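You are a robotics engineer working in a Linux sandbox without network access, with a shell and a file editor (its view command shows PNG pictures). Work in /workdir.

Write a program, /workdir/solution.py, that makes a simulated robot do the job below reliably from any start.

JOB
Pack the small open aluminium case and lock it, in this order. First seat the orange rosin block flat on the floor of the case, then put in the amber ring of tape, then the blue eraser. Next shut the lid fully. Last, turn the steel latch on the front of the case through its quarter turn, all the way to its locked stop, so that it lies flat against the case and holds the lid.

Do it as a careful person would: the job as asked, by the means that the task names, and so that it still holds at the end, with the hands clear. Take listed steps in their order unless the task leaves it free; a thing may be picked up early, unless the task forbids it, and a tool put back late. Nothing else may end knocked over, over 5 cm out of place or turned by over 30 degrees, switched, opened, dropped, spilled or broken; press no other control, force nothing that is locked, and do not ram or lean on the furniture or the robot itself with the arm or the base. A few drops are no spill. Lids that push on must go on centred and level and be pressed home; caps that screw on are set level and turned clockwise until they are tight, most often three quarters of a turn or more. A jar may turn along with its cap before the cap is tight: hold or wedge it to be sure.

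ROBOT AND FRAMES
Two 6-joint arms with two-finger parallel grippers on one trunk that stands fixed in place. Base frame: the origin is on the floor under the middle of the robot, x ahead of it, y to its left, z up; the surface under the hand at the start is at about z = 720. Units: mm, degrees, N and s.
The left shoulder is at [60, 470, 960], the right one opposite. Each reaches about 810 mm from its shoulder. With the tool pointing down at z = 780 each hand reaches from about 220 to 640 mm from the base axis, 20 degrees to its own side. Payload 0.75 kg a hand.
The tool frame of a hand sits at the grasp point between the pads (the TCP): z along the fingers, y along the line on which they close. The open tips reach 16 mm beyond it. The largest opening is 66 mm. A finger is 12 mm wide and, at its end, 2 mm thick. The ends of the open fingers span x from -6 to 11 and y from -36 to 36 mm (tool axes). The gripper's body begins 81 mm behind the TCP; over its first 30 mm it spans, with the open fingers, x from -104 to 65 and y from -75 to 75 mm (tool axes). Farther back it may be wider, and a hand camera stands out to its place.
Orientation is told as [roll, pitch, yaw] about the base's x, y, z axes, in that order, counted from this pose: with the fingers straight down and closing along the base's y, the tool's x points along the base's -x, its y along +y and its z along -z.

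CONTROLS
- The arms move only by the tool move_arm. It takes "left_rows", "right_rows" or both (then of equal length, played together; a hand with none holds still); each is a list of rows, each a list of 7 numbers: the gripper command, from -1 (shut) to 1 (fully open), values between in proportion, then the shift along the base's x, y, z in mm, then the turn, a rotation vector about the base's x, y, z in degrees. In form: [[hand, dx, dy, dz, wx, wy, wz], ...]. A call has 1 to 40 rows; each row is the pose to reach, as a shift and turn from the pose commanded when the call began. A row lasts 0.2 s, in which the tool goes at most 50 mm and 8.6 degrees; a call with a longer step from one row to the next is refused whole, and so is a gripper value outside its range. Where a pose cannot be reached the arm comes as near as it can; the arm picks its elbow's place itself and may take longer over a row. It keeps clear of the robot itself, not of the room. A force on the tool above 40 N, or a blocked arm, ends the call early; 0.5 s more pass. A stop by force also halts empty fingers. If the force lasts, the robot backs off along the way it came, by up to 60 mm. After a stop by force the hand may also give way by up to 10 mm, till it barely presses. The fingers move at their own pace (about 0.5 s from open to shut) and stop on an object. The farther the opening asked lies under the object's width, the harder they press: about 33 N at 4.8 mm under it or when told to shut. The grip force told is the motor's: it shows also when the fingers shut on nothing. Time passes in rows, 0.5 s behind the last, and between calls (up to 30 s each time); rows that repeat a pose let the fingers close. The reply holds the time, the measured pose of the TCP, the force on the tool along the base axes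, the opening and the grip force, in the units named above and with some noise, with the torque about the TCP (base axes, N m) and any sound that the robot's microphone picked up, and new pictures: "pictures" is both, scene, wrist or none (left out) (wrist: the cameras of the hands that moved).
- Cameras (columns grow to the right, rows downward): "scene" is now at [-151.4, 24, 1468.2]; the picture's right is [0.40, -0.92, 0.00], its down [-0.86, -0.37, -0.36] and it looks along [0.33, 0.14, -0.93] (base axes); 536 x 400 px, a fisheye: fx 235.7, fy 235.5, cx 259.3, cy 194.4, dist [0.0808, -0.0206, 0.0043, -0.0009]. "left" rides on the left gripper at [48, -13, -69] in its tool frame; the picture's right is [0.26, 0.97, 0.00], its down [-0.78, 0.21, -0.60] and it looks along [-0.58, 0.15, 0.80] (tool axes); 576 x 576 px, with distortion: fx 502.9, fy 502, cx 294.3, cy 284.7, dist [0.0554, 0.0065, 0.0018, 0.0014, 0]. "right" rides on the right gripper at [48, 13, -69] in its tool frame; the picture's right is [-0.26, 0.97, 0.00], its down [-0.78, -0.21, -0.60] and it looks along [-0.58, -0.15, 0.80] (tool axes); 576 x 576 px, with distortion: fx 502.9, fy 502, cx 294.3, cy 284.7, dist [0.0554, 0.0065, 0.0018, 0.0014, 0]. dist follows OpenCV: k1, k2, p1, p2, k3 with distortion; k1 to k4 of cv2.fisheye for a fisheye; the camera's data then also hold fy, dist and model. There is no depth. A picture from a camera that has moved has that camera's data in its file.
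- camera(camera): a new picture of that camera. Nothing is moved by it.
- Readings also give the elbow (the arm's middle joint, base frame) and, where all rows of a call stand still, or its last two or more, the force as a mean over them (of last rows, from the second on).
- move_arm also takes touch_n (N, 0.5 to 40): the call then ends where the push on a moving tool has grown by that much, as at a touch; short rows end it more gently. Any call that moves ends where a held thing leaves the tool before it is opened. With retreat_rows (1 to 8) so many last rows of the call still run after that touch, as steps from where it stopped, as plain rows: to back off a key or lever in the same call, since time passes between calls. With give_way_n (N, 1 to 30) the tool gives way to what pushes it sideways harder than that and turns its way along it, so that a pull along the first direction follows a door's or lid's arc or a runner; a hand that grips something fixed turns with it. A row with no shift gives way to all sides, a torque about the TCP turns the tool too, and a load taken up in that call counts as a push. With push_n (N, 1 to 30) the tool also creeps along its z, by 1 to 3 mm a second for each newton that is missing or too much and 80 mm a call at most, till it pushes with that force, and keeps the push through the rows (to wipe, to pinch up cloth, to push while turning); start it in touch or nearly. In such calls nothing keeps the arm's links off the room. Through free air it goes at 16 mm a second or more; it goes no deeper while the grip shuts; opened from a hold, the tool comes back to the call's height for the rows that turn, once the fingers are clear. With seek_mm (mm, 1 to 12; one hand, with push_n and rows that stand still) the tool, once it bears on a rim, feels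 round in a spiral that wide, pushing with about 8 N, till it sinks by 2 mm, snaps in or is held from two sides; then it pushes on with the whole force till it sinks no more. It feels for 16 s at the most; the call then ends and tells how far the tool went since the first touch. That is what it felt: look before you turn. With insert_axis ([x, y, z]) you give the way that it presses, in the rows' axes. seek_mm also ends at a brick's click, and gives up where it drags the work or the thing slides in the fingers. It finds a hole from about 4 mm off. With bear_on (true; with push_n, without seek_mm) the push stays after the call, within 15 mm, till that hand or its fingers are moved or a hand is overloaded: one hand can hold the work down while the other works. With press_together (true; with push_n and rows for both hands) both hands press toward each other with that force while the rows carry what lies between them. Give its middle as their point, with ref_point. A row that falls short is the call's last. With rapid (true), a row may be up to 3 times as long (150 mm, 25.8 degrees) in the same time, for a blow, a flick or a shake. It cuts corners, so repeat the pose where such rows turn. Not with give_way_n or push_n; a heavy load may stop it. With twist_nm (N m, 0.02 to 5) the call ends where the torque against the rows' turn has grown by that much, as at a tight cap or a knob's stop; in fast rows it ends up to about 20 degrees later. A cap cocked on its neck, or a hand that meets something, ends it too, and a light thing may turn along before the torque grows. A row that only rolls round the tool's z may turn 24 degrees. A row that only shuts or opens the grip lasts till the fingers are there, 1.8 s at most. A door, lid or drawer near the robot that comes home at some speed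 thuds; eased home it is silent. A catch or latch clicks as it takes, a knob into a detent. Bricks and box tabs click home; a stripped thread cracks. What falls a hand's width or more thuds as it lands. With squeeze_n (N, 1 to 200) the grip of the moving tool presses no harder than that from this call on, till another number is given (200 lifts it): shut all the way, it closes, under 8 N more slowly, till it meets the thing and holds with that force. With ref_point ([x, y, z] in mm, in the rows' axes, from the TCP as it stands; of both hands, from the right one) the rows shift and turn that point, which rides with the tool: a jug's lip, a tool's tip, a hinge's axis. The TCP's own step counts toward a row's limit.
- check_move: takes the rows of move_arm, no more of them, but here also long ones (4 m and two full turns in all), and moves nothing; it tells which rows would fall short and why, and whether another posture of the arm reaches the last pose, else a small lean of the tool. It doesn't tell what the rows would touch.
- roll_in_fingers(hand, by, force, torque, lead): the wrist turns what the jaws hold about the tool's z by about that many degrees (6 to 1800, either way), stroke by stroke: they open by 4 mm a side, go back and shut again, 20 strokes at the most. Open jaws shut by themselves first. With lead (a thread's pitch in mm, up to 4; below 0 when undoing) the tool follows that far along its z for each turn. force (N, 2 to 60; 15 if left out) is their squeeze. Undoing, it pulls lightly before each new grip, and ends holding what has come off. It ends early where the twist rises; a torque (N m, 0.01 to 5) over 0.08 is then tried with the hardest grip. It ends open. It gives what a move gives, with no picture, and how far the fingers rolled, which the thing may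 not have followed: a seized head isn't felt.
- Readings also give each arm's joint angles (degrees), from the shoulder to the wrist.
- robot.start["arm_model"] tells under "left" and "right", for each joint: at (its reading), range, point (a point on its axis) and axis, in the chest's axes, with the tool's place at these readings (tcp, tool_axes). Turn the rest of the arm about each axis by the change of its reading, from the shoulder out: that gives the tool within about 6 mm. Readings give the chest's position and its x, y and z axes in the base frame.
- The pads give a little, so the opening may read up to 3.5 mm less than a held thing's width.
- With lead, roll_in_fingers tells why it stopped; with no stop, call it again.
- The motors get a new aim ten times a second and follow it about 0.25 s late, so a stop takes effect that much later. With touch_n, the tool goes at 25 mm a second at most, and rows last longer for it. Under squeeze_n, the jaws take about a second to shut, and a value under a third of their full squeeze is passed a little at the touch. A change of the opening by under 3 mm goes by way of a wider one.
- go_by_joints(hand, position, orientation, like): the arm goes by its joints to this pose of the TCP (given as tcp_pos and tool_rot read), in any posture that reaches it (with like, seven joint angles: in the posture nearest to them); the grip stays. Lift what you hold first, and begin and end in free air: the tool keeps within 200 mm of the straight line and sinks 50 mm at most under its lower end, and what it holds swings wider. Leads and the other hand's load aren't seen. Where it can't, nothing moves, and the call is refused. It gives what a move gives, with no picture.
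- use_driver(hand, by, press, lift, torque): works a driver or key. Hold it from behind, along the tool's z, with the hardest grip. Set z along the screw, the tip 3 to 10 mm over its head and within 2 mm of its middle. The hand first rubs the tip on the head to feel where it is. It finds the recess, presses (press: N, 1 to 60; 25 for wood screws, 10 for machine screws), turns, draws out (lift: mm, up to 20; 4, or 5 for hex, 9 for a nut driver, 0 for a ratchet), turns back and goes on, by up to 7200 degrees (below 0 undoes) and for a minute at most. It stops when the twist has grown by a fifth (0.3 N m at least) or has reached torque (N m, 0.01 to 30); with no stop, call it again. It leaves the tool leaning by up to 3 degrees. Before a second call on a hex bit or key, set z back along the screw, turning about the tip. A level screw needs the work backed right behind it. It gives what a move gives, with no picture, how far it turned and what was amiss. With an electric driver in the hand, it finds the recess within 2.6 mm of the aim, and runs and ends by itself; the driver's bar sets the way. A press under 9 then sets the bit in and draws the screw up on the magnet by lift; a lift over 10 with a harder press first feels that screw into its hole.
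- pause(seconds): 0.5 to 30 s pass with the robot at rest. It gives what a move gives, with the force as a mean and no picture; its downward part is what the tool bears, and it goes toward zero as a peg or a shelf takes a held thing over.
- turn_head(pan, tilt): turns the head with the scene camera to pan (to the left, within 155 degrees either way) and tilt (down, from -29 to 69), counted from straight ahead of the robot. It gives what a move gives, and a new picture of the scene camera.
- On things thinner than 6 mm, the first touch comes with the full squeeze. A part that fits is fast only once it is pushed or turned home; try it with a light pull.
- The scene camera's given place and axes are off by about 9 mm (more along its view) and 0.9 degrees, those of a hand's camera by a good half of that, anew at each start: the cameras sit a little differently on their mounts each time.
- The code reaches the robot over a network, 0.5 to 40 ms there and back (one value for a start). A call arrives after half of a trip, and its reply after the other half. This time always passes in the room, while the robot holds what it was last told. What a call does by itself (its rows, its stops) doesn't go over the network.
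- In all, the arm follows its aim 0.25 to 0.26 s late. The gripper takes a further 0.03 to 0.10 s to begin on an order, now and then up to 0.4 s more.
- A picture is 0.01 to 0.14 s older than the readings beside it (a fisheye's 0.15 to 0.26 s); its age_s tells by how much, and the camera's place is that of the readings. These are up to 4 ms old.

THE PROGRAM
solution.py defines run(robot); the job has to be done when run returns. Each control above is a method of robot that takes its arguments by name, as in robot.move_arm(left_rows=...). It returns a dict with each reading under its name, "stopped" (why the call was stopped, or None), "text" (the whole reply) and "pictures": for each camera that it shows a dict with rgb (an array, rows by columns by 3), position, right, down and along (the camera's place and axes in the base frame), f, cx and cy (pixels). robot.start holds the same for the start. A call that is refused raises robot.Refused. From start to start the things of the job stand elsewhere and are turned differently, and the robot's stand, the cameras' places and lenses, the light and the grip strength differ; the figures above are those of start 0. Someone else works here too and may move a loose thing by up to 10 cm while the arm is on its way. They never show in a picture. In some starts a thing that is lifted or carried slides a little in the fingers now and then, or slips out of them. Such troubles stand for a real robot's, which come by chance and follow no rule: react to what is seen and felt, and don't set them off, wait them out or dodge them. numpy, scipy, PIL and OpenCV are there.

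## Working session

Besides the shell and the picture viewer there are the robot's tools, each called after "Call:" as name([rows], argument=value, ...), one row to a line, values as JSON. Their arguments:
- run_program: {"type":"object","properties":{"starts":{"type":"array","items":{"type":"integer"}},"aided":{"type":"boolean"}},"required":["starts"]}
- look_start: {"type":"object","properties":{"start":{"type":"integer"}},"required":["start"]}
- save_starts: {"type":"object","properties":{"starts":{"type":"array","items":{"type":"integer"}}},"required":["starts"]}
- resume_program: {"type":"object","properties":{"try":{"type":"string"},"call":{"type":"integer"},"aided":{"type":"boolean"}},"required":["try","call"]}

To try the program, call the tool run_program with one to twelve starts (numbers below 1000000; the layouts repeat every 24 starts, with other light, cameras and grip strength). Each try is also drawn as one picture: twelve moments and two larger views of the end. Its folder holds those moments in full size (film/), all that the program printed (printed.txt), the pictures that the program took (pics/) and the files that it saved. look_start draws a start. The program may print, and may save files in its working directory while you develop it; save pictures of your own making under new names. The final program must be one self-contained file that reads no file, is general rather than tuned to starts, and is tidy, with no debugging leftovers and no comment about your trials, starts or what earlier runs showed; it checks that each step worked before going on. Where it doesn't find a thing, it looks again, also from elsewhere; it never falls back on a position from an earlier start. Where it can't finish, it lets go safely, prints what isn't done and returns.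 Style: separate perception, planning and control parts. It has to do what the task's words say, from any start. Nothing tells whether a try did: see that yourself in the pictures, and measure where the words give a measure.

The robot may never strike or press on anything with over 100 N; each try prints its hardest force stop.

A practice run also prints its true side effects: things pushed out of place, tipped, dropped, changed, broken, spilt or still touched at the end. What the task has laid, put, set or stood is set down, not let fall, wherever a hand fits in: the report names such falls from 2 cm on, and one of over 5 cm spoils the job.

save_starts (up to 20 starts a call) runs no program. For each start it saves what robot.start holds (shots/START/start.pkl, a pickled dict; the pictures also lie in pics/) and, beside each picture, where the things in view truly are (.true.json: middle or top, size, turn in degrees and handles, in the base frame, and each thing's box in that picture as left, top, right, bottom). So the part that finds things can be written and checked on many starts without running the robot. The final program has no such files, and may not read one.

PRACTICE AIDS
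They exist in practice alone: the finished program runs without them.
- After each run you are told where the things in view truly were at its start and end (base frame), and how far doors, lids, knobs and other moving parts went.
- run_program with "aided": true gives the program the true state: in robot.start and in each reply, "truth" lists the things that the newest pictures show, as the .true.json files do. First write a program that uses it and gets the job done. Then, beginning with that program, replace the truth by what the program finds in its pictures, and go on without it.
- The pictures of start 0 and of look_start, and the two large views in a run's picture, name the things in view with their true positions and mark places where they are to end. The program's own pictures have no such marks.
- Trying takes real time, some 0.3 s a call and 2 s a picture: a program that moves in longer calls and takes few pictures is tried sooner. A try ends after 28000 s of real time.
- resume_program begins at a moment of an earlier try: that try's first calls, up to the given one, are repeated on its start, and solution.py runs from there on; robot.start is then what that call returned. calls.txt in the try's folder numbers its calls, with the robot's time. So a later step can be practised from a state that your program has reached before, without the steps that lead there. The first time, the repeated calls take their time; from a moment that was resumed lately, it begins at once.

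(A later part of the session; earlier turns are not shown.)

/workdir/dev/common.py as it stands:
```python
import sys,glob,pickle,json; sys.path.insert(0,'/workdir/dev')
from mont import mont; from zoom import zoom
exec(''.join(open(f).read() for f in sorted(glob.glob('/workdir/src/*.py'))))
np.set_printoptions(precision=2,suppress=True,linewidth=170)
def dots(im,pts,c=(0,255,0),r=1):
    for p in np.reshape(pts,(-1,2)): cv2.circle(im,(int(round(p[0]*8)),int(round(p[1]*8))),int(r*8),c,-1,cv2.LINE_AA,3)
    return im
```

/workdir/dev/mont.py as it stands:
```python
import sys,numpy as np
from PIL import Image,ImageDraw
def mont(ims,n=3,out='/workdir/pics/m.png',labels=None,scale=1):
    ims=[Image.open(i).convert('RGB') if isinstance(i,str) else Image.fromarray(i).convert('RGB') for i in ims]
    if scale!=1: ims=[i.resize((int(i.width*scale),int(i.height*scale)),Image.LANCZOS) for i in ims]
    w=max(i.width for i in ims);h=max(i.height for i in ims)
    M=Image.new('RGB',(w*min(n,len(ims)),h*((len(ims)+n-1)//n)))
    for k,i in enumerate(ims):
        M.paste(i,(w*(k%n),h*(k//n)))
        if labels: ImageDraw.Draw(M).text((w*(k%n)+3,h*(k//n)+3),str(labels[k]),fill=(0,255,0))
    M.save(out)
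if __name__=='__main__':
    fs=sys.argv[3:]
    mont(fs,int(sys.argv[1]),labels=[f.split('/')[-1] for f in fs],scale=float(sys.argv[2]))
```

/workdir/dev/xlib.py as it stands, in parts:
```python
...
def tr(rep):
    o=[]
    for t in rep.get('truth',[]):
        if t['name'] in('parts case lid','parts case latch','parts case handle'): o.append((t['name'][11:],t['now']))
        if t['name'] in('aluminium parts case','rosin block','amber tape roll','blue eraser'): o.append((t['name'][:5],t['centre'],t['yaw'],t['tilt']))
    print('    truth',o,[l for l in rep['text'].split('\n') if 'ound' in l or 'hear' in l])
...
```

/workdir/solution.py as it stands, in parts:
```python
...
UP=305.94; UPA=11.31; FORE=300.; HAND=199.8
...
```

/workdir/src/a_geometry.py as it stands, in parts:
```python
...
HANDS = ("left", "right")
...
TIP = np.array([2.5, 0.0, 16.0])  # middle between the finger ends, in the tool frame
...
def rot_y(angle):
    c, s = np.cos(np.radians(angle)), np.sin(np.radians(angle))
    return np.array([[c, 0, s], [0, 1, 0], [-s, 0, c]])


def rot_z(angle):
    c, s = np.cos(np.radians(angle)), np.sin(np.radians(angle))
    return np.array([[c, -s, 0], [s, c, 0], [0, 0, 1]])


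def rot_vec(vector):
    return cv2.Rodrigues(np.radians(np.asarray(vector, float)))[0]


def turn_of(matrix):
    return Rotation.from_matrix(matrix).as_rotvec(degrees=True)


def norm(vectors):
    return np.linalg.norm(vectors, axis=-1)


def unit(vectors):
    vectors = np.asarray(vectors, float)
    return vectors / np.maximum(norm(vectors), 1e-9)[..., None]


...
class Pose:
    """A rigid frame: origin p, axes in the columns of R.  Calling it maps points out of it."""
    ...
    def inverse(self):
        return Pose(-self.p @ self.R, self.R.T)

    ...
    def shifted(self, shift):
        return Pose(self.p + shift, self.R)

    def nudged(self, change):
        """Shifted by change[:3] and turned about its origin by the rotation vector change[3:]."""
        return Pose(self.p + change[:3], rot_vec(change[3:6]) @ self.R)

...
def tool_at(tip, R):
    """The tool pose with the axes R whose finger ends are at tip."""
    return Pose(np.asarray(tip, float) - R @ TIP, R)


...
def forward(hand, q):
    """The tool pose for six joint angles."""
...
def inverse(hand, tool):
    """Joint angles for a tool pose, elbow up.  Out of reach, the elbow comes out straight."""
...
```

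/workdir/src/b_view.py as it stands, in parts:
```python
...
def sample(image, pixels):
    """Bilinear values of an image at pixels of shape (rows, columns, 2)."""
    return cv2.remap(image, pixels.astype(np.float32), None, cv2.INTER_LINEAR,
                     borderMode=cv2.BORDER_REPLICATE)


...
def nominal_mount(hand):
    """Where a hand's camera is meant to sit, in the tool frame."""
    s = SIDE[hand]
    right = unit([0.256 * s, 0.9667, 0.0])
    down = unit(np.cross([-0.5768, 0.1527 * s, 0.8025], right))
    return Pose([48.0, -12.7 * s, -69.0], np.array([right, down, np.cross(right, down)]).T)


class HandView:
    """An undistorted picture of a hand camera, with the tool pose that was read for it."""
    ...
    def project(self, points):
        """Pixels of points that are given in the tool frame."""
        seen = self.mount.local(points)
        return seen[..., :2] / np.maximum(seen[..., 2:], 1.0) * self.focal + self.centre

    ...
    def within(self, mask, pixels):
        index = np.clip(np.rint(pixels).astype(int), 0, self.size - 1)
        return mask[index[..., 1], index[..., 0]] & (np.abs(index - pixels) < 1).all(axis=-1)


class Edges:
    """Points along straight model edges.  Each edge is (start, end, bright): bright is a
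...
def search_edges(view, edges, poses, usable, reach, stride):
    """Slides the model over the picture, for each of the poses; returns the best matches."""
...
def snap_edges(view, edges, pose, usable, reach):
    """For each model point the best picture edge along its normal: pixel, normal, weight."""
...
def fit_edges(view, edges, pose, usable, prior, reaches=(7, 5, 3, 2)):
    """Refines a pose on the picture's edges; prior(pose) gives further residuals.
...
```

```bash
cd /workdir; cat >> src/a_geometry.py <<'E'


def finger_hull(side, opening):
    """Corners of one wedge-shaped finger in the tool frame."""
    sections = [(16.0, -2.4, 7.4, 0.1, 1.7), (-28.0, -18.0, 16.5, 4.4, 21.5),
                (-43.0, -23.5, 28.5, 5.9, 25.5), (-54.0, -21.0, 26.0, 7.0, 26.0)]
    return np.array([[x, side * (opening / 2 + y), z] for z, x0, x1, y0, y1 in sections
                     for x in (x0, x1) for y in (y0, y1)])
E
cat > src/c_fingers.py <<'E'


def outline_mask(view, points):
    """The pixels covered by the convex hull of points in the tool frame."""
    mask = np.zeros(view.valid.shape, np.uint8)
    pixels = np.rint(np.clip(view.project(points), -2e4, 2e4)).astype(np.int32)
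    return cv2.fillConvexPoly(mask, cv2.convexHull(pixels), 1) > 0


def grown(mask, radius):
    disc = cv2.getStructuringElement(cv2.MORPH_ELLIPSE, (2 * radius + 1, 2 * radius + 1))
    return cv2.dilate(mask.astype(np.uint8), disc) > 0


def clear_of_fingers(view):
    fingers = [outline_mask(view, finger_hull(side, view.opening)) for side in (1, -1)]
    return view.valid & ~grown(fingers[0] | fingers[1], 6)


def measure_mount(view):
    """How far the camera sits off its nominal place, from the dark finger ends in its picture.
    Returns the shift in the tool frame and the share of the outline that was found."""
    segments = []
    for s in (1, -1):
        inner = s * (view.opening / 2 + 0.1)
        near, far = np.array([7.4, inner, 16.1]), np.array([-2.4, inner, 15.9])
        outer = near + [0, s * 1.65, 0]
        segments += [(outer, outer + 14 * np.array([0.205, s * 0.426, -1]), [1, 0, 0]),
                     (near, far, [0, -s, 0]),
                     (far, far + 20 * np.array([-0.356, s * 0.098, -1]), [0, -s, 0])]
    edges = Edges(segments, 1.0)
    depths = [Pose(view.mount.R[:, 2] * d) for d in range(-16, 17, 2)]
    pose = search_edges(view, edges, depths, view.valid, 72, 4)[0]
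    pose, on_edge = fit_edges(view, edges, pose, view.valid, lambda p: turn_of(p.R) / 0.05)
    return view.mount.p - nominal_mount(view.hand).p - pose.p, on_edge.mean()
E
cat > dev/f2.py <<'E'
from common import *
R=[]
for s in range(28):
    l=pickle.load(open(f'shots/{s}/start.pkl','rb'))
    for h in HANDS:
        m,g=measure_mount(HandView(h,l['pictures'][h],l[h+'_width'],0)); R.append([*m,g,*(nominal_mount(h).R.T@m)])
R=np.array(R); print(np.sort(R[:,3])); G=R[R[:,3]>.7]; print(len(G),G.mean(0),G.std(0),abs(G).max(0))
V=[]
for D in sorted(glob.glob('runs/006*')):
    log=pickle.load(open(D+'/log.pkl','rb'));M={};T={}
    for t,l in log:
        for th in l.get('truth',[]): T[th['name']]=th
    for t,l in log:
        if t in('park','f33'):
            for h in HANDS:
                m,g=measure_mount(HandView(h,l['pictures'][h],l[h+'_width'],0));M.setdefault(h,m)
                if t=='f33': print(h,m,m-M[h],round(g,2))
        elif t not in('start','head'):
            for h,p in l.get('pictures',{}).items(): V.append((D,t,h,p,M[h],T))
pickle.dump(V,open('dev/views.pkl','wb'))
E
python3 dev/f2.py
cat > dev/c1.py <<'E'
from common import *
V=[v for v in pickle.load(open('dev/views.pkl','rb')) if v[1]=='case']
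seg=[((-35,-40,50),(-35,40,50),(-1,0,0)),((38,-42,50),(38,42,50),None)]
for s in(1,-1):
    seg+=[((-24,51*s,50),(24,51*s,50),(0,s,0)),((-28,54*s,49.5),(28,54*s,49.5),(0,-s,0))]
e=Edges(seg,3)
ims=[]
D,t,h,p,m,T=V[16]
v=HandView(h,p,66,m);u=clear_of_fingers(v)
C=Pose(np.array(T['aluminium parts case']['centre'])-[0,0,25]);p0=v.tool.inverse()@C
pr=lambda p: turn_of(p.R@p0.R.T)/3
P=search_edges(v,e,[p0],u,40,2)[0];P,g=fit_edges(v,e,P,u,pr,(4,3,2));E=C@P.inverse();print(g.mean(),E.p-v.tool.p,turn_of(E.R@v.tool.R.T))
def ortho(v,P,o,a,b,ra,rb,k=5):
    A,B=np.meshgrid(np.arange(*ra,1/k),np.arange(*rb,1/k))
    im=sample(v.rgb,v.project(P(np.array(o)+A[...,None]*a+B[...,None]*b)));im=(255*(im/255)**.7).astype('u1')
    for x in range(-100,100,10):
        for y in range(-100,100,10): dots(im,[(x-ra[0])*k,(y-rb[0])*k],(255,0,0),1)
        cv2.putText(im,str(x),((x-ra[0])*k-8,10),0,.35,(0,255,0));cv2.putText(im,str(x),(0,(x-rb[0])*k+4),0,.35,(0,255,0))
    return im
I=np.eye(3)
mont([ortho(v,P,[0,0,50],I[1],I[0],(-65,65),(-45,45)),ortho(v,P,[-38,0,0],I[1],I[2],(-65,65),(-10,60)),ortho(v,P,[39,0,50],I[1],rot_y(10)[:,2],(-65,65),(-10,90))],3)
E
python3 dev/c1.py
```

```text
[0.19 0.27 0.28 0.4  0.41 0.43 0.44 0.45 0.45 0.47 0.47 0.49 0.5  0.51 0.51 0.52 0.52 0.52 0.53 0.53 0.53 0.53 0.54 0.55 0.55 0.56 0.56 0.56 0.56 0.56 0.57 0.57 0.58
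 0.58 0.6  0.61 0.62 0.62 0.63 0.64 0.67 0.68 0.69 0.69 0.7  0.71 0.71 0.73 0.74 0.74 0.75 0.76 0.78 0.8  0.81 0.84]
11 [-1.39  0.55 -1.03  0.76 -0.02  1.7  -0.01] [3.41 2.2  4.68 0.04 1.75 2.61 5.37] [ 6.72  3.69 11.15  0.84  2.71  7.4   8.39]
left [-4.3  -4.75 -3.26] [-0.08  0.06  0.13] 0.83
right [ 3.87  2.56 -7.6 ] [ 0.12 -0.    0.05] 0.93
left [-1.39  3.99 -4.73] [ 3.1  -3.06 -7.97] 0.76
right [ 1.05 -3.3  -6.98] [ 0.3   0.04 -0.61] 0.97
left [ -0.7    1.25 -10.93] [0.02 0.02 0.07] 0.92
right [ 1.4  -0.49 -5.88] [-0.2   0.03  0.03] 0.76
left [-2.73 -0.41 -1.26] [ 0.09  0.01 -0.19] 0.92
right [-2.77 -4.25  7.14] [ 0.46  0.13 -0.93] 0.85
0.6972699695371347 [ 1.14 14.67 10.78] [1.95 0.97 0.76]
```

View /workdir/pics/m.png

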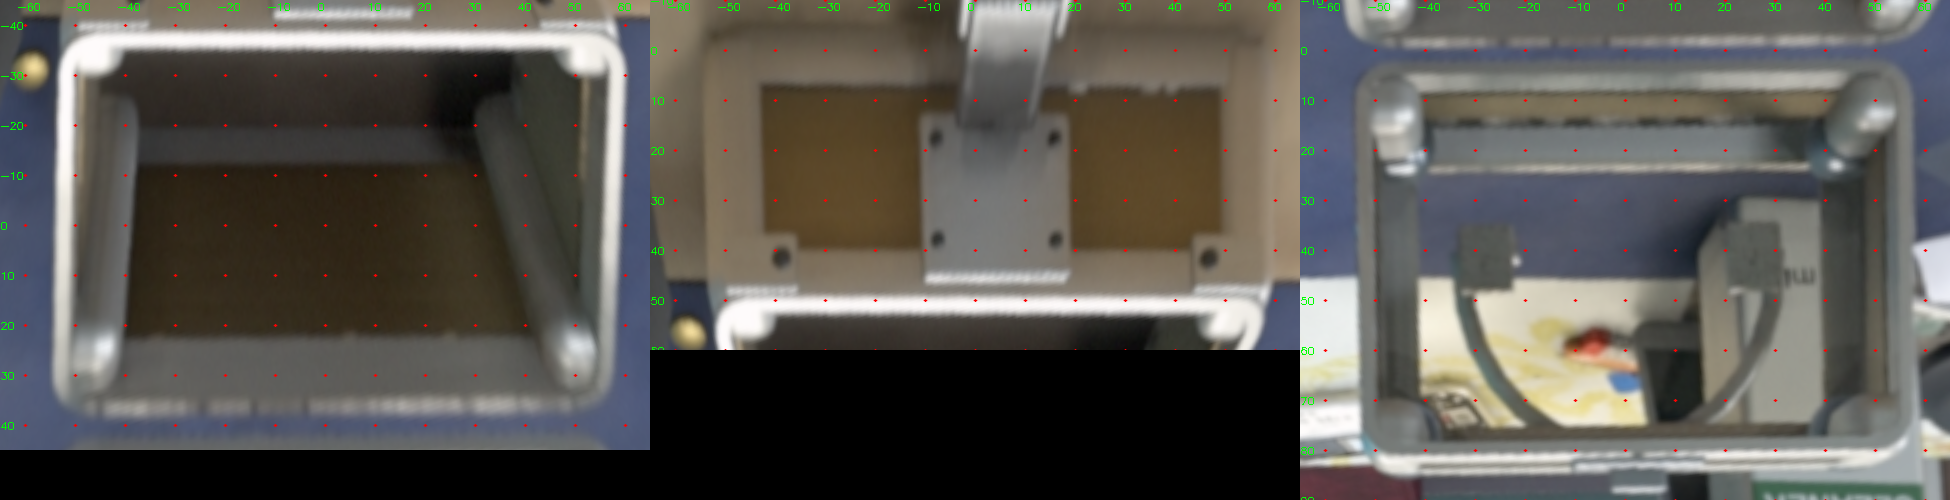

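```bash
cd /workdir; cat > dev/c2.py <<'E'
from common import *
V=[v for v in pickle.load(open('dev/views.pkl','rb')) if v[1]=='case']
LID=Pose([39,0,50],rot_y(100))@Pose([-39,0,-50])
X_,Y_,Z_=np.eye(3)
# name, axis, range, the two other coordinates, bright, mirrored, lid
M=[('front rim in',1,(-38,38),(-35,50),-X_,0,0),('front rim out',1,(16,36),(-38,49.3),X_+Z_,1,0),('back rim out',1,(-42,42),(38,49.5),None,0,0),
('side rim in',0,(-22,22),(51,50),Y_,1,0),('side rim out',0,(-28,28),(54,49.3),-Y_,1,0),
('panel foot',1,(17,42),(-37,8.5),-Z_,1,0),('panel top',1,(17,36),(-38,41),Z_,1,0),('panel side',2,(11,35),(-37,44),Y_,1,0),('plate side',2,(17,39),(-39.5,14),-Y_,1,0),
('back band',1,(-36,36),(35,41),Z_,0,0),('post',2,(18,44),(-33,53.8),None,1,0),
('lid side',0,(-28,28),(54,51),None,1,1),('lid back',1,(-42,42),(38,51),None,0,1),('lid front',1,(-42,42),(-38,50.5),None,0,1),('lid front in',1,(-38,38),(-35,50.5),None,0,1),('lid side in',0,(-22,22),(51,50.5),Y_,1,1),('lid back in',1,(-38,38),(35,50.5),None,0,1)]
def model(k):
    seg=[];ids=[]
    for i,(n,ax,(a,b),_,br,mir,lid) in enumerate(M):
        for s in((1,-1) if mir else (1,)):
            S=np.array([1,s,1]);P=LID if lid else Pose()
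            seg.append((P(np.insert(k[i],ax,a)*S),P(np.insert(k[i],ax,b)*S),None if br is None else P.R@(br*S)));ids.append(i)
    e=Edges(seg,3.01);e.ids=np.array(ids)[e.segment];return e
k0=np.array([m[3] for m in M],float);k=k0.copy()
W=[]
for D,t,h,p,m,T in V:
    v=HandView(h,p,66,m);C=Pose(np.array(T['aluminium parts case']['centre'])-[0,0,25]);W.append([D,v,clear_of_fingers(v),C,None])
for it in range(3):
    e=model(k);obs=[]
    for w in W:
        D,v,u,C,P=w;p0=v.tool.inverse()@C;pr=lambda p: turn_of(p.R@p0.R.T)/3
        if P is None:
            a=unit(p0.p-v.mount.p);mid=Pose([0,0,50])
            c=search_edges(v,e,[(p0@mid@Pose(R=rot_vec(r))@mid.inverse()).shifted(a*d) for d in(-10,-5,0,5,10) for r in itertools.product((-3,0,3),repeat=3)],u,42,3)[:5]
        else: c=[P]
        w[4],g=max((fit_edges(v,e,P,u,pr,(4,3,2)) for P in c),key=lambda r:r[1].sum());obs.append((snap_edges(v,e,w[4],u,3),g))
    base=model(k).points;dP=[model(k+np.eye(k.size)[i].reshape(k.shape)).points-base for i in range(k.size)];dP=np.array(dP)
    def res(x):
        dk=x[:k.size];pts=base+np.tensordot(dk,dP,1);r=[(k.ravel()+dk-k0.ravel())*4]
        for w,((f,n,wt),g),d in zip(W,obs,x[k.size:].reshape(-1,6)): r.append(wt*((w[1].project(w[4].nudged(d)(pts))-f)*n).sum(1))
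        return np.concatenate(r)
    s=least_squares(res,np.zeros(k.size+6*len(W)),loss='soft_l1',f_scale=.7,max_nfev=10);k=k+s.x[:k.size].reshape(k.shape)
    for w,d in zip(W,s.x[k.size:].reshape(-1,6)): w[4]=w[4].nudged(d)
G=np.array([o[1] for o in obs])
for i,m in enumerate(M): print(m[0],k[i],G[:,e.ids==i].mean().round(2),end=' | ')
print();ims=[]
for (D,v,u,C,P),g in zip(W,G):
    E=C@P.inverse();print(D[-3:],v.hand[0],'%4d %.2f'%(Pose(R=v.tool.R@POINTING_DOWN).yaw,g.mean()),(E(TIP)-v.tool(TIP)).round(1),turn_of(E.R@v.tool.R.T).round(1),turn_of(v.tool.R.T@E.R).round(1))
    im=v.rgb.astype('u1');px=v.project(P(e.points));dots(im,px[g>.4]);dots(im,px[g<=.4],(255,0,0));ims.append(im)
mont(ims[16:22],3)
E
time python3 dev/c2.py
```

```text
front rim in [-34.93  49.8 ] 0.93 | front rim out [-37.88  49.41] 0.91 | back rim out [38.13 49.39] 0.82 | side rim in [50.95 49.62] 0.79 | side rim out [54.17 49.54] 0.81 | panel foot [-37.3   10.15] 0.64 | panel top [-38.    40.97] 0.89 | panel side [-37.8   43.49] 0.69 | plate side [-39.39  13.92] 0.77 | back band [35.03 40.68] 0.86 | post [-32.68  55.51] 0.29 | lid side [53.97 50.59] 0.63 | lid back [37.91 50.88] 0.58 | lid front [-38.23  47.24] 0.63 | lid front in [-35.03  51.15] 0.69 | lid side in [50.88 50.41] 0.36 | lid back in [35.26 50.62] 0.9 | 
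rt1 l    0 0.87 [ 1.7  5.2 -3.5] [ 1.4  1.  -1.4] [-0.9  1.   1.8]
rt1 l    0 0.79 [ 2.   5.  -3.6] [ 1.4  1.1 -1.4] [-0.9  1.1  1.7]
rt1 l  -45 0.70 [ 0.8  5.4 -3.3] [ 1.4  1.2 -1.6] [0.1 1.8 1.6]
rt1 l  -79 0.64 [ 0.5  3.2 -3.1] [ 1.4  0.9 -1.7] [1.1 1.6 1.4]
rt1 r    0 0.83 [-1.6  1.3 -0.9] [ 0.8  0.3 -1.5] [-0.3  0.3  1.6]
rt1 r    0 0.78 [-1.   1.5 -1.3] [ 0.7  0.3 -1.5] [-0.2  0.3  1.6]
rt1 r   45 0.81 [-0.9  0.3 -0.4] [ 0.3  0.  -1.8] [ 0.  -0.2  1.8]
rt1 r   80 0.74 [ 0.7 -0.7 -0.4] [ 0.2 -0.3 -2.1] [ 0.9 -0.3  1.9]
t13 l    0 0.85 [-2.4  6.2  6.1] [0.7 1.9 1.8] [-1.2  1.9 -1.5]
t13 l    0 0.78 [-2.4  5.4  5.3] [0.6 2.  2. ] [-1.2  2.1 -1.7]
t13 l  -45 0.64 [-3.9  8.5  6.5] [0.1 2.2 1.7] [ 1.2  1.6 -1.9]
t13 l  -80 0.38 [-1.2  1.7  4.4] [-1.2  1.8 -0. ] [ 1.9 -0.9 -0.6]
t13 r    0 0.80 [-2.8  5.5 -0.1] [-0.8 -2.   4.5] [-0.6 -2.  -4.5]
t13 r    0 0.74 [-2.1  5.5 -0. ] [-1.1 -1.8  4.6] [-0.4 -1.9 -4.7]
t13 r   44 0.72 [-1.1  2.7 -1.1] [-0.9 -2.2  4.3] [ 1.5 -0.9 -4.6]
t13 r   80 0.62 [-1.6  0.4 -2.4] [-1.4 -3.1  3.9] [ 1.8  1.  -4.7]
rt7 l    0 0.85 [ 7.3  8.9 -0.7] [ 3.1 -0.7  2. ] [-3.6 -0.7 -0.9]
rt7 l    0 0.75 [ 6.6  8.  -1.4] [ 3.4 -0.3  2. ] [-3.8 -0.3 -0.9]
rt7 l  -45 0.72 [ 3.6  8.7 -3.1] [ 3.2 -0.   1.3] [-2.4  2.2 -0.9]
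rt7 l  -79 0.55 [-0.3  5.1 -4.4] [2.5 1.3 0.5] [ 0.6  2.6 -0.9]
rt7 r    0 0.59 [-2.1 -6.9  5.5] [ 0.1  5.2 -5.2] [1.4 5.2 5. ]
rt7 r    0 0.44 [-0.9 -8.8 -0.7] [ 0.3  3.1 -4.3] [1.  3.1 4.2]
rt7 r   44 0.69 [ 0.5 -9.5  0.2] [ 0.5  4.4 -4.6] [-2.8  2.8  5. ]
rt7 r   79 0.77 [ 2.  -6.9  1.6] [ 1.1  4.6 -4.2] [-3.1 -0.5  5.5]
rt9 l    0 0.87 [ 2.2  8.3 -0.4] [ 1.2  1.8 -0.5] [-1.   1.8  0.9]
rt9 l    0 0.77 [ 2.5  7.9 -1.4] [ 1.   1.8 -0.4] [-0.9  1.8  0.7]
rt9 l    0 0.79 [0.2 4.4 0.4] [ 0.3  1.8 -1.2] [-0.2  1.8  1.2]
rt9 l  -44 0.71 [ 0.8  6.4 -0.6] [-0.2  1.8 -0.7] [1.5 1.2 0.5]
rt9 l  -79 0.60 [1.4 2.8 0.3] [-1.   1.5 -0.8] [ 1.8 -0.7  0.3]
rt9 r    0 0.80 [-2.2  6.2  4.7] [-1.5 -3.2  2.9] [ 0.6 -3.2 -3.2]
rt9 r    0 0.74 [-2.4  6.7  3.8] [-2.  -3.1  3.2] [ 0.9 -3.  -3.6]
rt9 r   45 0.64 [-1.2  3.3  0.5] [-2.  -3.3  3.9] [ 3.3 -0.9 -4.3]
rt9 r   79 0.57 [-3.6  1.9 -3.1] [-2.3 -3.5  4.2] [ 2.4  1.8 -5.1]
real	3m5.625s
user	3m3.261s
sys	0m24.183s
```

View /workdir/pics/m.png

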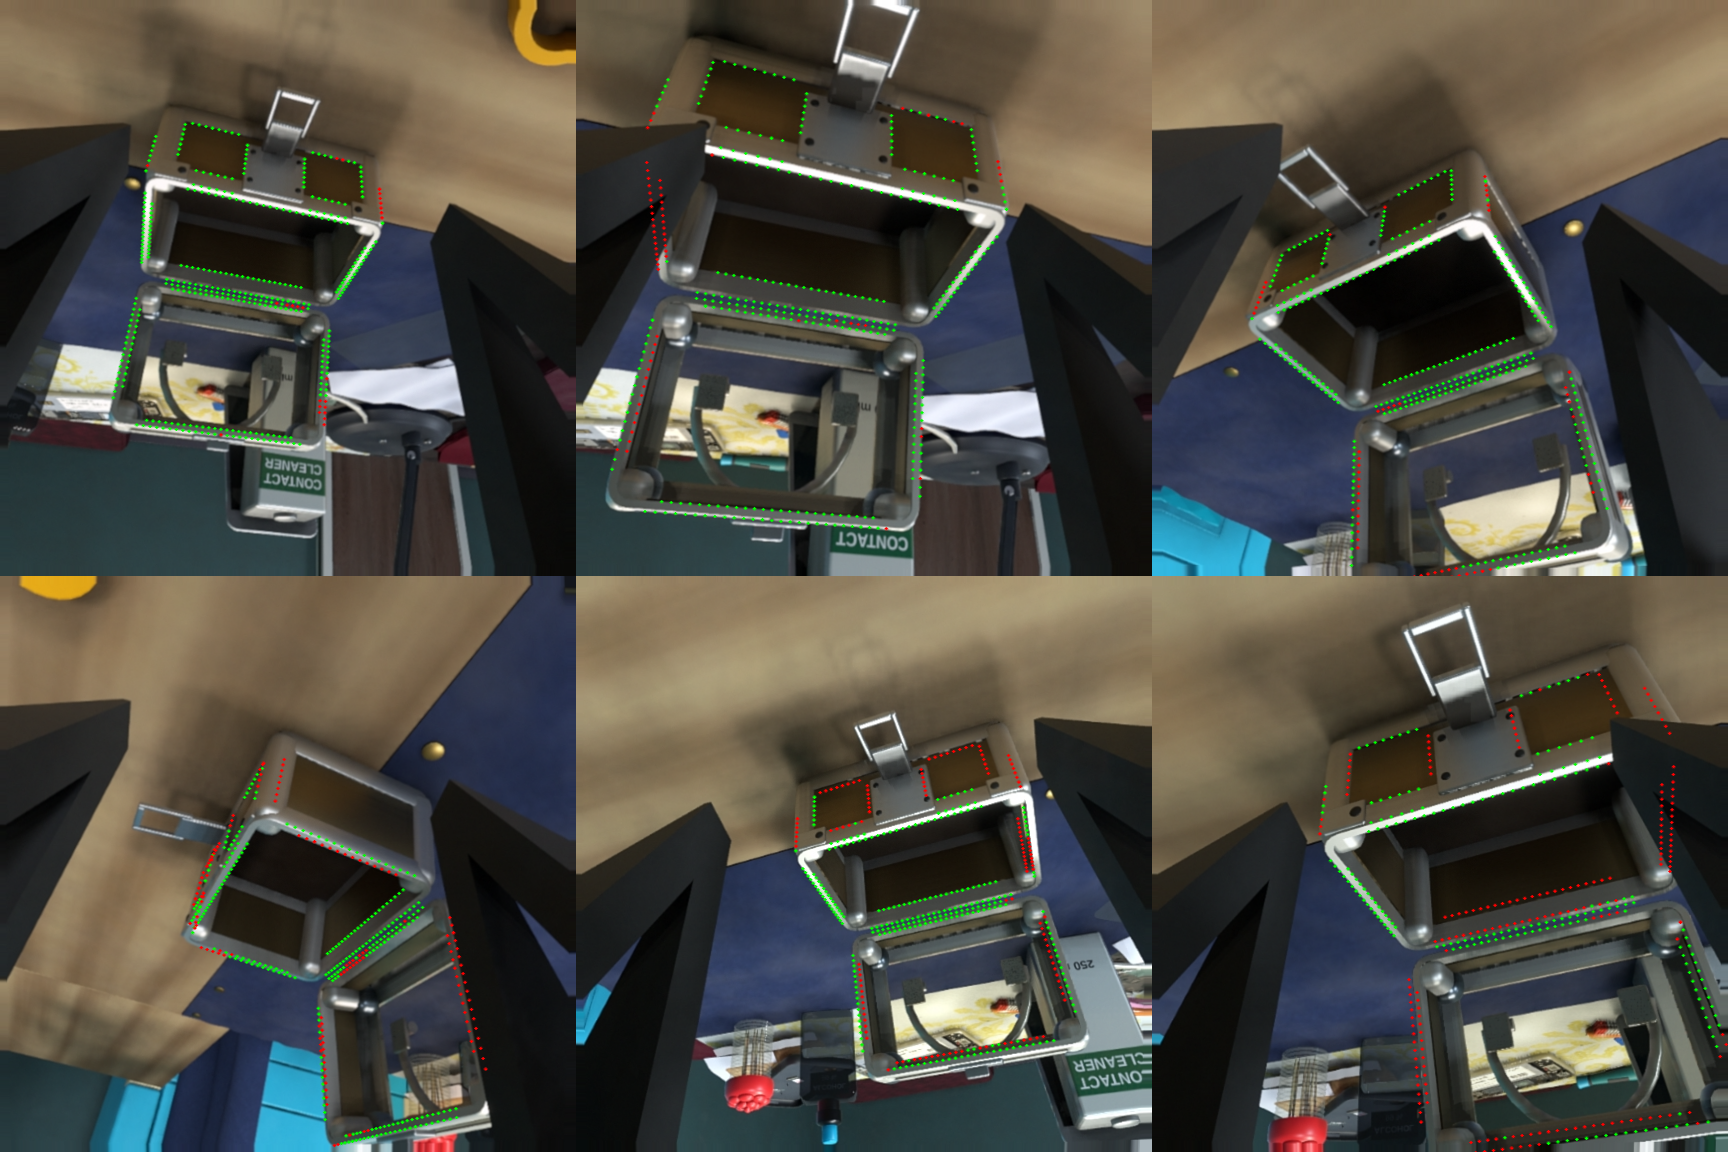

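```bash
cd /workdir; cat >> src/a_geometry.py <<'E'


# The case's frame lies under its middle: x from the latch to the hinge, z up.
CASE_HALF = np.array([38.0, 54.0])
CASE_WALL, CASE_FLOOR, CASE_RIM = 3.0, 3.0, 50.0
LID_HINGE, LID_OPEN, LID_THICKNESS = np.array([39.0, 0.0, 50.0]), 100.0, 32.0
LATCH_PIVOT, LATCH_OPEN = np.array([-41.0, 0.0, 22.0]), 80.0


def hinged(pivot, angle):
    return Pose(pivot, rot_y(angle)) @ Pose(-pivot)


def lid_frame(angle):
    """Maps points of the shut lid to where they are at an opening angle."""
    return hinged(LID_HINGE, angle)


def latch_frame(angle):
    """Maps points of the locked latch to where they are at an opening angle."""
    return hinged(LATCH_PIVOT, -angle)
E
cat > src/d_case.py <<'E'


def mirrored(segments):
    flip = np.array([1, -1, 1])
    return segments + [(a * flip, b * flip, None if bright is None else bright * flip)
                       for a, b, bright in segments]


def placed(frame, segments):
    return [(frame(a), frame(b), None if bright is None else frame.R @ bright)
            for a, b, bright in segments]


FRONT_EDGES = mirrored([((-37.3, 17, 10.1), (-37.3, 42, 10.1), (0, 0, -1)),
                        ((-38.0, 17, 41.0), (-38.0, 36, 41.0), (0, 0, 1)),
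                        ((-37.8, 43.5, 11), (-37.8, 43.5, 35), (0, 1, 0)),
                        ((-39.4, 13.9, 17), (-39.4, 13.9, 39), (0, -1, 0))])
RIM_EDGES = mirrored([((-34.9, 0, 49.8), (-34.9, 38, 49.8), (-1, 0, 0)),
                      ((-37.9, 16, 49.4), (-37.9, 36, 49.4), (1, 0, 1)),
                      ((38.1, 0, 49.4), (38.1, 42, 49.4), None),
                      ((-22, 51.0, 49.6), (22, 51.0, 49.6), (0, 1, 0)),
                      ((-28, 54.2, 49.5), (28, 54.2, 49.5), (0, -1, 0)),
                      ((35.0, 0, 40.7), (35.0, 36, 40.7), (0, 0, 1))])
LID_RIM_EDGES = mirrored([((-28, 54.0, 50.6), (28, 54.0, 50.6), None),
                          ((37.9, 20, 50.9), (37.9, 42, 50.9), None),
                          ((-35.0, 18, 51.1), (-35.0, 38, 51.1), None),
                          ((35.2, 0, 50.6), (35.2, 38, 50.6), None)])
OPEN_CASE = Edges(FRONT_EDGES + RIM_EDGES + placed(lid_frame(LID_OPEN), LID_RIM_EDGES), 3.0)


def fit_case(view, edges, guess, doubt, usable):
    """The case's pose in the tool frame, searched within doubt (mm, degrees) of a guess,
    and the share of its edges that was found."""
    middle = Pose(edges.points.mean(axis=0))
    toward = (guess @ middle).p - view.mount.p
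    distance = norm(toward)
    reach = int(view.focal[0] * (doubt[0] / distance + np.radians(doubt[1])))

    def around(pose, depths, turns):
        return [(pose @ middle).nudged(np.append(toward / distance * d, view.mount.R @ turn))
                @ middle.inverse() for d in depths for turn in turns]

    def prior(pose):
        return turn_of(pose.R @ guess.R.T) / 4.0

    rolls = [(0, 0, a) for a in np.linspace(-doubt[1], doubt[1], 1 + 2 * int(doubt[1] / 3))]
    depths = np.linspace(-doubt[0], doubt[0], 1 + 2 * int(doubt[0] / 6))
    rough = search_edges(view, edges, around(guess, depths, rolls), usable, reach, 4)[0]
    tilts = np.linspace(-doubt[1], doubt[1], 1 + 2 * int(doubt[1] / 3)) * 0.8
    turns = list(itertools.product(tilts, tilts, (-2, 0, 2)))
    starts = search_edges(view, edges, around(rough, (-6, 0, 6), turns), usable, 10, 2)[:4]
    pose, on_edge = max((fit_edges(view, edges, start, usable, prior, (5, 3, 2))
                         for start in starts), key=lambda fit: fit[1].sum())
    in_sight = view.within(usable, view.project(pose(edges.points))).sum()
    return pose, on_edge.sum() / max(in_sight, 0.6 * len(on_edge))
E
cat > dev/c3.py <<'E'
from common import *
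import time
V=[v for v in pickle.load(open('dev/views.pkl','rb')) if v[1]=='case']
O={};t0=time.time()
for D,t,h,p,m,T in V:
    v=HandView(h,p,66,m);C=Pose(np.array(T['aluminium parts case']['centre'])-[0,0,25])
    P,g=fit_case(v,OPEN_CASE,v.tool.inverse()@C,(18,7),clear_of_fingers(v));print(round(g,2),end=' ')
    if g>.65: O.setdefault((D,h),[]).append((inverse(h,v.tool),C@P.inverse()))
print((time.time()-t0)/len(V));pickle.dump([(k,[(q,E.p,E.R) for q,E in o]) for k,o in O.items()],open('dev/fits.pkl','wb'))
for (D,h),o in O.items():
    def res(x):
        r=[]
        for q,E in o:
            F=forward(h,q+x);r+=[*(F(TIP+[0,0,60])-E(TIP+[0,0,60])),*turn_of(F.R@E.R.T)*3]
        return np.r_[r,x/5]
    s=least_squares(res,np.zeros(6));print(D[-3:],h,len(o),s.x,np.sqrt((s.fun[:-6].reshape(-1,6)**2).mean(0))/[1,1,1,3,3,3])
E
python3 dev/c3.py
```

```text
0.92 0.89 0.9 0.74 0.9 0.89 0.9 0.83 0.89 0.86 0.84 0.59 0.89 0.88 0.88 0.75 0.88 0.9 0.86 0.62 0.91 0.88 0.88 0.79 0.92 0.89 0.91 0.86 0.69 0.89 0.87 0.89 0.8 4.263271404035164
rt1 left 4 [-0.44  0.52 -0.34  0.28  1.14 -2.14] [0.55 0.9  0.28 0.55 0.34 0.11]
rt1 right 4 [-0.04 -0.24  0.67  0.28 -0.88  1.56] [0.85 0.51 0.2  0.25 0.26 0.11]
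t13 left 3 [-0.57 -0.95  0.29  1.6   2.04  0.37] [0.25 2.3  0.39 0.19 0.2  0.06]
t13 right 4 [ 0.96 -0.26  0.93 -2.06 -1.61 -2.53] [0.53 0.88 0.63 0.25 0.09 0.05]
rt7 left 3 [-0.22  1.41 -2.17 -1.93  3.63  1.42] [0.15 0.93 0.24 0.26 0.35 0.15]
rt7 right 4 [-1.92 -0.05  0.07  3.65  1.87  1.08] [0.24 1.   0.36 0.36 0.52 0.15]
rt9 left 5 [-1.17  0.05 -0.22  1.97  1.39 -2.99] [0.12 0.56 0.57 0.27 0.26 0.08]
rt9 right 4 [ 1.61  0.24 -0.36 -3.84 -0.02 -0.82] [0.7  1.07 0.34 0.33 0.44 0.15]
```

```bash
cd /workdir; cat > src/m_control.py <<'E'


# ======================================================================================
# Control
# ======================================================================================

ROW_TIME, MAX_ROWS = 0.2, 40
FAST, CAREFUL, SLOW = 150.0, 60.0, 25.0  # mm/s


class Interrupted(Exception):
    """A move ended before its last row."""


def gravity_sag(hand, q):
    """How far ahead of each soft joint its command has to lie to bear the arm's weight."""
    s = -SIDE[hand]
    forearm = rot_y(q[1] + q[2])
    wrist = forearm @ rot_z(s * q[3])
    moment = np.cross(UP, (wrist @ rot_y(q[4]))[:, 2])
    upper, fore = np.sin(np.radians(q[1] + UPPER_ARM_CRANK)), forearm[0, 2]
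    return np.array([0, -1.06 * upper - 0.76 * fore, -0.34 * fore - 0.06 * moment[1],
                     -0.09 * s * moment @ forearm[:, 2], 0.15 * moment @ wrist[:, 1], 0])


def joint_lag(hand, q, heading):
    """Sag plus friction, for joints that last moved in the directions of heading."""
    sag = gravity_sag(hand, q)
    return sag + heading * (np.array([0.13, 0.29, 0.25, 0.13, 0.21, 0.15]) + 0.63 * np.abs(sag))


def subdivided(hand, path, max_shift, max_turn):
    """A joint path with so many steps put in that the tool's steps stay within the limits."""
    fine = [path[0]]
    for a, b in zip(path, path[1:]):
        poses = [forward(hand, a + (b - a) * t) for t in np.linspace(0, 1, 7)]
        need = max(max(norm(v.p - u.p) / max_shift, norm(turn_of(v.R @ u.R.T)) / max_turn)
                   for u, v in zip(poses, poses[1:]))
        count = max(1, int(np.ceil(6 * need)))
        fine += [a + (b - a) * (i + 1) / count for i in range(count)]
    return fine


class Link:
    """Calls the robot and keeps its newest readings."""

    def __init__(self, robot):
        self.robot = robot
        self.readings = dict(robot.start)

    def call(self, control, **arguments):
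        reply = getattr(self.robot, control)(**arguments)
        self.readings.update(reply)
        return reply


class Arm:
    """Moves one arm along joint paths, making up for sag, friction and joint offsets."""

    def __init__(self, link, hand):
        self.link, self.hand = link, hand
        self.offset = np.zeros(6)  # true minus read joint angles
        self.mount_shift = np.zeros(3)
        self.heading = np.zeros(6)
        self.trim = np.zeros((3, 6))  # lag beyond the model, by heading and joint
        self.grip = 2 * self.opening / FULL_OPENING - 1
        self.command = self._command_for(self.q, self.heading)
        self.command_known = True

    @property
    def opening(self):
        return self.link.readings[self.hand + "_width"]

    @property
    def q(self):
        readings = self.link.readings
        axes = forward(self.hand, np.delete(readings[self.hand + "_joint angles"], 2)).R
        return inverse(self.hand, Pose(readings[self.hand + "_tcp_pos"], axes)) + self.offset

    @property
    def tool(self):
        return forward(self.hand, self.q)

    def _command_for(self, q, heading):
        trim = self.trim[heading.astype(int), np.arange(6)]
        return q - self.offset + joint_lag(self.hand, q, heading) + trim

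    def _play(self, commands, **options):
        commands = subdivided(self.hand, [self.command] + commands, 45.0, 7.8)[1:]
        for first in range(0, len(commands), MAX_ROWS):
            batch = commands[first:first + MAX_ROWS]
            start = forward(self.hand, self.command)
            poses = [forward(self.hand, q) for q in batch]
            rows = [[float(v) for v in (self.grip, *(p.p - start.p), *turn_of(p.R @ start.R.T))]
                    for p in poses]
            reply = self.link.call("move_arm", **{self.hand + "_rows": rows}, **options)
            self.command = batch[-1]
            if reply["stopped"] or "out of reach" in reply["text"]:
                self.heading = np.zeros(6)
                self.command, self.command_known = self._command_for(self.q, self.heading), False
                raise Interrupted(reply["stopped"] or "out of reach")

    def follow(self, path, speed=FAST, touching=False):
        """Moves through joint waypoints.  With touching, the path may end against something."""
        path = subdivided(self.hand, [self.q] + list(path), speed * ROW_TIME,
                          min(7.0, 0.6 * speed * ROW_TIME))
        commands = []
        for a, b in zip(path, path[1:]):
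            heading = np.where(np.abs(b - a) > 0.02, np.sign(b - a), self.heading)
            if (heading != self.heading)[1:3].any():
                commands.append(self._command_for(a, heading))
            self.heading = heading
            commands.append(self._command_for(b, heading))
        self._play(commands + commands[-1:] * 2)
        if not touching:
            expected = self._command_for(self.q, self.heading)
            if self.command_known:
                self.trim[self.heading.astype(int), np.arange(6)] += self.command - expected
            else:
                self.command, self.command_known = expected, True

    def move(self, *poses, speed=CAREFUL, touching=False):
        """Moves the tool through poses on straight lines."""
        self.follow(straight_path(self.hand, [self.tool, *poses]), speed, touching)

    def settle(self, pose, tolerance=1.5):
        """Takes out what is left of the miss at a pose in free air."""
        for _ in range(3):
            if norm(self.tool(TIP) - pose(TIP)) > tolerance:
                self.move(pose, speed=SLOW)

    def set_opening(self, opening, **options):
        self.grip = float(np.clip(2 * opening / FULL_OPENING - 1, -1, 1))
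        self._play([self.command] * 3, **options)

    def look(self):
        """A picture of the hand's camera, and the true tool pose for it."""
        picture = self.link.call("camera", camera=self.hand)["pictures"][self.hand]
        view = HandView(self.hand, picture, self.opening, self.mount_shift)
        return view, forward(self.hand, inverse(self.hand, view.tool) + self.offset)
E
cat > src/k_plan.py <<'E'


# ======================================================================================
# Planning
# ======================================================================================

def between(a, b, share):
    return Pose(a.p + (b.p - a.p) * share, rot_vec(turn_of(b.R @ a.R.T) * share) @ a.R)


def straight_poses(poses, step=12.0):
    fine = []
    for a, b in zip(poses, poses[1:]):
        count = 1 + int(max(norm(b.p - a.p), 2 * norm(turn_of(b.R @ a.R.T))) / step)
        fine += [between(a, b, (i + 1) / count) for i in range(count)]
    return fine


def straight_path(hand, poses):
    return [inverse(hand, pose) for pose in straight_poses(poses)]


def tool_axes(along, closing):
    """Tool axes whose fingers point along one direction and close nearest to another."""
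    z = unit(along)
    y = unit(closing - z * np.dot(closing, z))
    return np.array([np.cross(y, z), y, z]).T
E
cat > dev/dbg0.py <<'E'

import pickle
LOG=[]
_call=Link.call
def _logged(self,control,**a):
    r=_call(self,control,**a); LOG.append((control,a,{**self.readings,'pictures':r.get('pictures',{}),'truth':r.get('truth',[])})); return r
Link.call=_logged
def tr(tag=''):
    o=[]
    for t in LOG[-1][2]['truth']:
        if t['name'] in('parts case lid','parts case latch'): o.append((t['name'][11:],t['now']))
        if t['name'] in('aluminium parts case',): o.append((t['centre'],t['yaw'],t['tilt']))
    print(tag,o,[l for l in LOG[-2][2]['text'].split('\n') if not l.startswith(('left','right','chest','head','time'))])
E
cat > dev/e5.py <<'E'
def run(robot):
    link=Link(robot);L=Arm(link,'left');A=Arm(link,'right')
    try:
        R=rot_z(-80)@rot_y(-35)@POINTING_DOWN
        L.follow([inverse('left',Pose([400,200,950],R)),inverse('left',Pose([400,177,849],R))])
        R=tool_axes([.2,.75,-.62],np.array([-1,0,0]))
        A.set_opening(0)
        A.follow([inverse('right',tool_at([480,-140,880],R))])
        A.move(tool_at([580,-90,830],R))
        for x,z in((580,825),(560,825),(545,828),(530,832),(515,835),(500,835),(485,830),(470,822)):
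            T=tool_at([x,-38,z],R);A.move(T,speed=SLOW);L.look();tr((A.tool.p-T.p).round(1))
        A.move(tool_at([470,-60,880],R));L.look();tr()
    finally: pickle.dump(LOG,open('log.pkl','wb'))
E
cat src/*.py dev/dbg0.py dev/e5.py > solution.py
```

```text
(no output)
```

Call:
run_program(starts=[0], aided=true)

```text
start 0: the program ran to its end; ended at 35 s after 22 calls; force stops 0; side effects: none; picture: runs/007_start0/film.png
truly, at the start (base frame, mm): rosin block middle [426.0, -242.0, 728.0], turned 169.0 degrees; parts case top [470.0, 0.0, 723.0], turned -90.0 degrees; amber tape roll middle [271.0, -17.0, 726.0], turned 30.0 degrees; blue eraser middle [267.0, 97.0, 724.0], turned -7.0 degrees; parts case lid middle [537.0, 0.0, 805.0], turned to 100.0 degrees (shut 0.0, open 100.0); parts case latch middle [415.0, 0.0, 743.0], turned to 80.0 degrees (shut 0.0, open 80.0); parts case handle middle [554.0, 0.0, 817.0], turned to 0.0 degrees (shut 0.0, open 178.0); aluminium parts case middle [470.0, 0.0, 745.0], turned -90.0 degrees; navy curtain middle [574.0, -482.0, 1033.0], its own corners [[554.0, -649.0, 153.0], [583.0, -308.0, 154.0], [587.0, -305.0, 1910.0], [569.0, -650.0, 1910.0]], 2% lying open
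truly, at the end (base frame, mm): rosin block middle [426.0, -242.0, 728.0], turned 169.0 degrees; amber tape roll middle [271.0, -17.0, 726.0], turned 30.0 degrees; blue eraser middle [267.0, 97.0, 724.0], turned -7.0 degrees; parts case lid middle [469.0, 0.0, 792.0], turned to -0.0 degrees (shut 0.0, open 100.0); parts case latch middle [414.0, 1.0, 743.0], turned to 80.0 degrees (shut 0.0, open 80.0); parts case handle middle [454.0, 0.0, 806.0], turned to -0.0 degrees (shut 0.0, open 178.0); aluminium parts case middle [469.0, 0.0, 745.0], turned -90.0 degrees; glass screen guard middle [602.0, 171.0, 720.0], turned 142.0 degrees; repair book cover middle [595.0, 338.0, 734.0], turned to -0.0 degrees (shut 0.0, open 180.0); repair book middle [595.0, 338.0, 727.0], turned 86.0 degrees; sealed cleaner tin middle [679.0, 73.0, 788.0], turned 83.0 degrees; alcohol bottle cap middle [719.0, -152.0, 822.0], turned 72.0 degrees; alcohol bottle middle [719.0, -152.0, 766.0], turned 72.0 degrees; toothpick pot cap middle [709.0, -226.0, 784.0], turned 90.0 degrees; phone display middle [727.0, 67.0, 792.0], turned 173.0 degrees; toothpick middle [705.0, -215.0, 753.0], turned 90.0 degrees
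truly, parts that move: parts case lid turns from 0 (shut) to 100 (open) degrees: 100 at the start, -0 to 100 on the way, -0 at the end; parts case latch turns from 0 (shut) to 80 (open) degrees: 80 at the start, 80 to 80 on the way, 80 at the end; parts case handle turns from 0 (shut) to 178 (open) degrees: 0 at the start, 0 to 0.9 on the way, -0 at the end; repair book cover turns from 0 (shut) to 180 (open) degrees: -0 at the start, -0 to -0 on the way, -0 at the end; nipper handle turns from 0 (shut) to 28 (open) degrees: -0 at the start, -0 to -0 on the way, -0 at the end
[ 1.  -0.4  0.1] [('lid', 100.0), ('latch', 80.0), ([470.0, 0.0, 745.0], -90.0, 0)] []
[ 4.1 -2.1  5.8] [('lid', 90.7), ('latch', 80.0), ([469.0, 0.0, 745.0], -90.0, 0)] []
[-3.7  2.  -6.5] [('lid', 66.9), ('latch', 80.0), ([469.0, 0.0, 745.0], -90.0, 0)] []
[-0.8  0.4 -0.8] [('lid', 61.6), ('latch', 80.0), ([469.0, 0.0, 745.0], -90.0, 0)] []
[-0.6  0.4  0.2] [('lid', 50.5), ('latch', 80.0), ([469.0, 0.0, 745.0], -90.0, 0)] []
[-0.2 -0.3  0.9] [('lid', -0.0), ('latch', 80.0), ([469.0, 0.0, 745.0], -90.0, 0)] ['heard: thud']
[-0.2  0.9 -0.5] [('lid', -0.0), ('latch', 80.0), ([469.0, 0.0, 745.0], -90.0, 0)] []
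[ 2.7 -1.7  0.6] [('lid', -0.0), ('latch', 80.0), ([469.0, 0.0, 745.0], -90.0, 0)] []
 [('lid', -0.0), ('latch', 80.0), ([469.0, 0.0, 745.0], -90.0, 0)] []
```

```bash
cd /workdir; D=$(ls -d runs/*|tail -1); python3 dev/mont.py 5 0.55 $(ls $D/pics/*left.png | grep -v /000_)
```

```text
(no output)
```

View /workdir/pics/m.png

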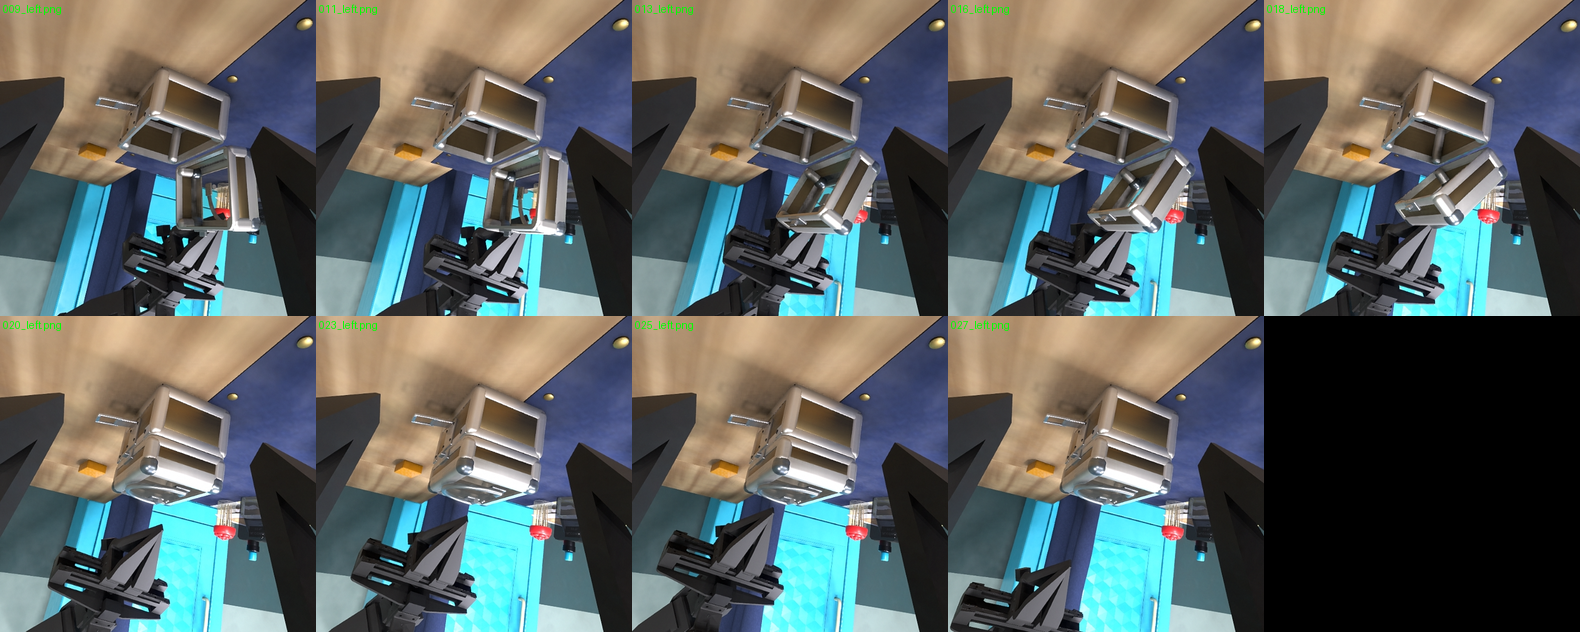

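```bash
cd /workdir; cat > dev/e6.py <<'E'
def run(robot):
    link=Link(robot);L=Arm(link,'left');A=Arm(link,'right');A.command_known=L.command_known=False
    try:
        R=rot_z(-85)@rot_y(-40)@POINTING_DOWN
        L.move(Pose([400,135,785],R))
        R=rot_y(-20)@POINTING_DOWN
        A.follow([inverse('right',tool_at([380,-60,890],R))]);A.set_opening(66)
        A.move(tool_at([340,0,830],R));A.look();A.set_opening(0)
        R=rot_y(-52)@POINTING_DOWN
        A.move(tool_at([360,0,790],R));A.move(tool_at([370,0,730],R));L.look();tr()
        for x,z in((396,728),(404,738),(406,748),(410,756),(415,762),(420,766),(425,768),(430,768)):
            T=tool_at([x,0,z],R);A.move(T,speed=SLOW,touching=True);L.look();tr((A.tool.p-T.p).round(1))
        A.move(tool_at([360,0,800],R));L.look();tr()
        A.set_opening(66);A.move(tool_at([340,0,830],rot_y(-20)@POINTING_DOWN));A.look()
    finally: pickle.dump(LOG,open('log.pkl','wb'))
E
cat src/*.py dev/dbg0.py dev/e6.py > solution.py; tail -2 runs/007_start0/calls.txt
```

```text
21 35.0 s move_arm
22 35.0 s camera
```

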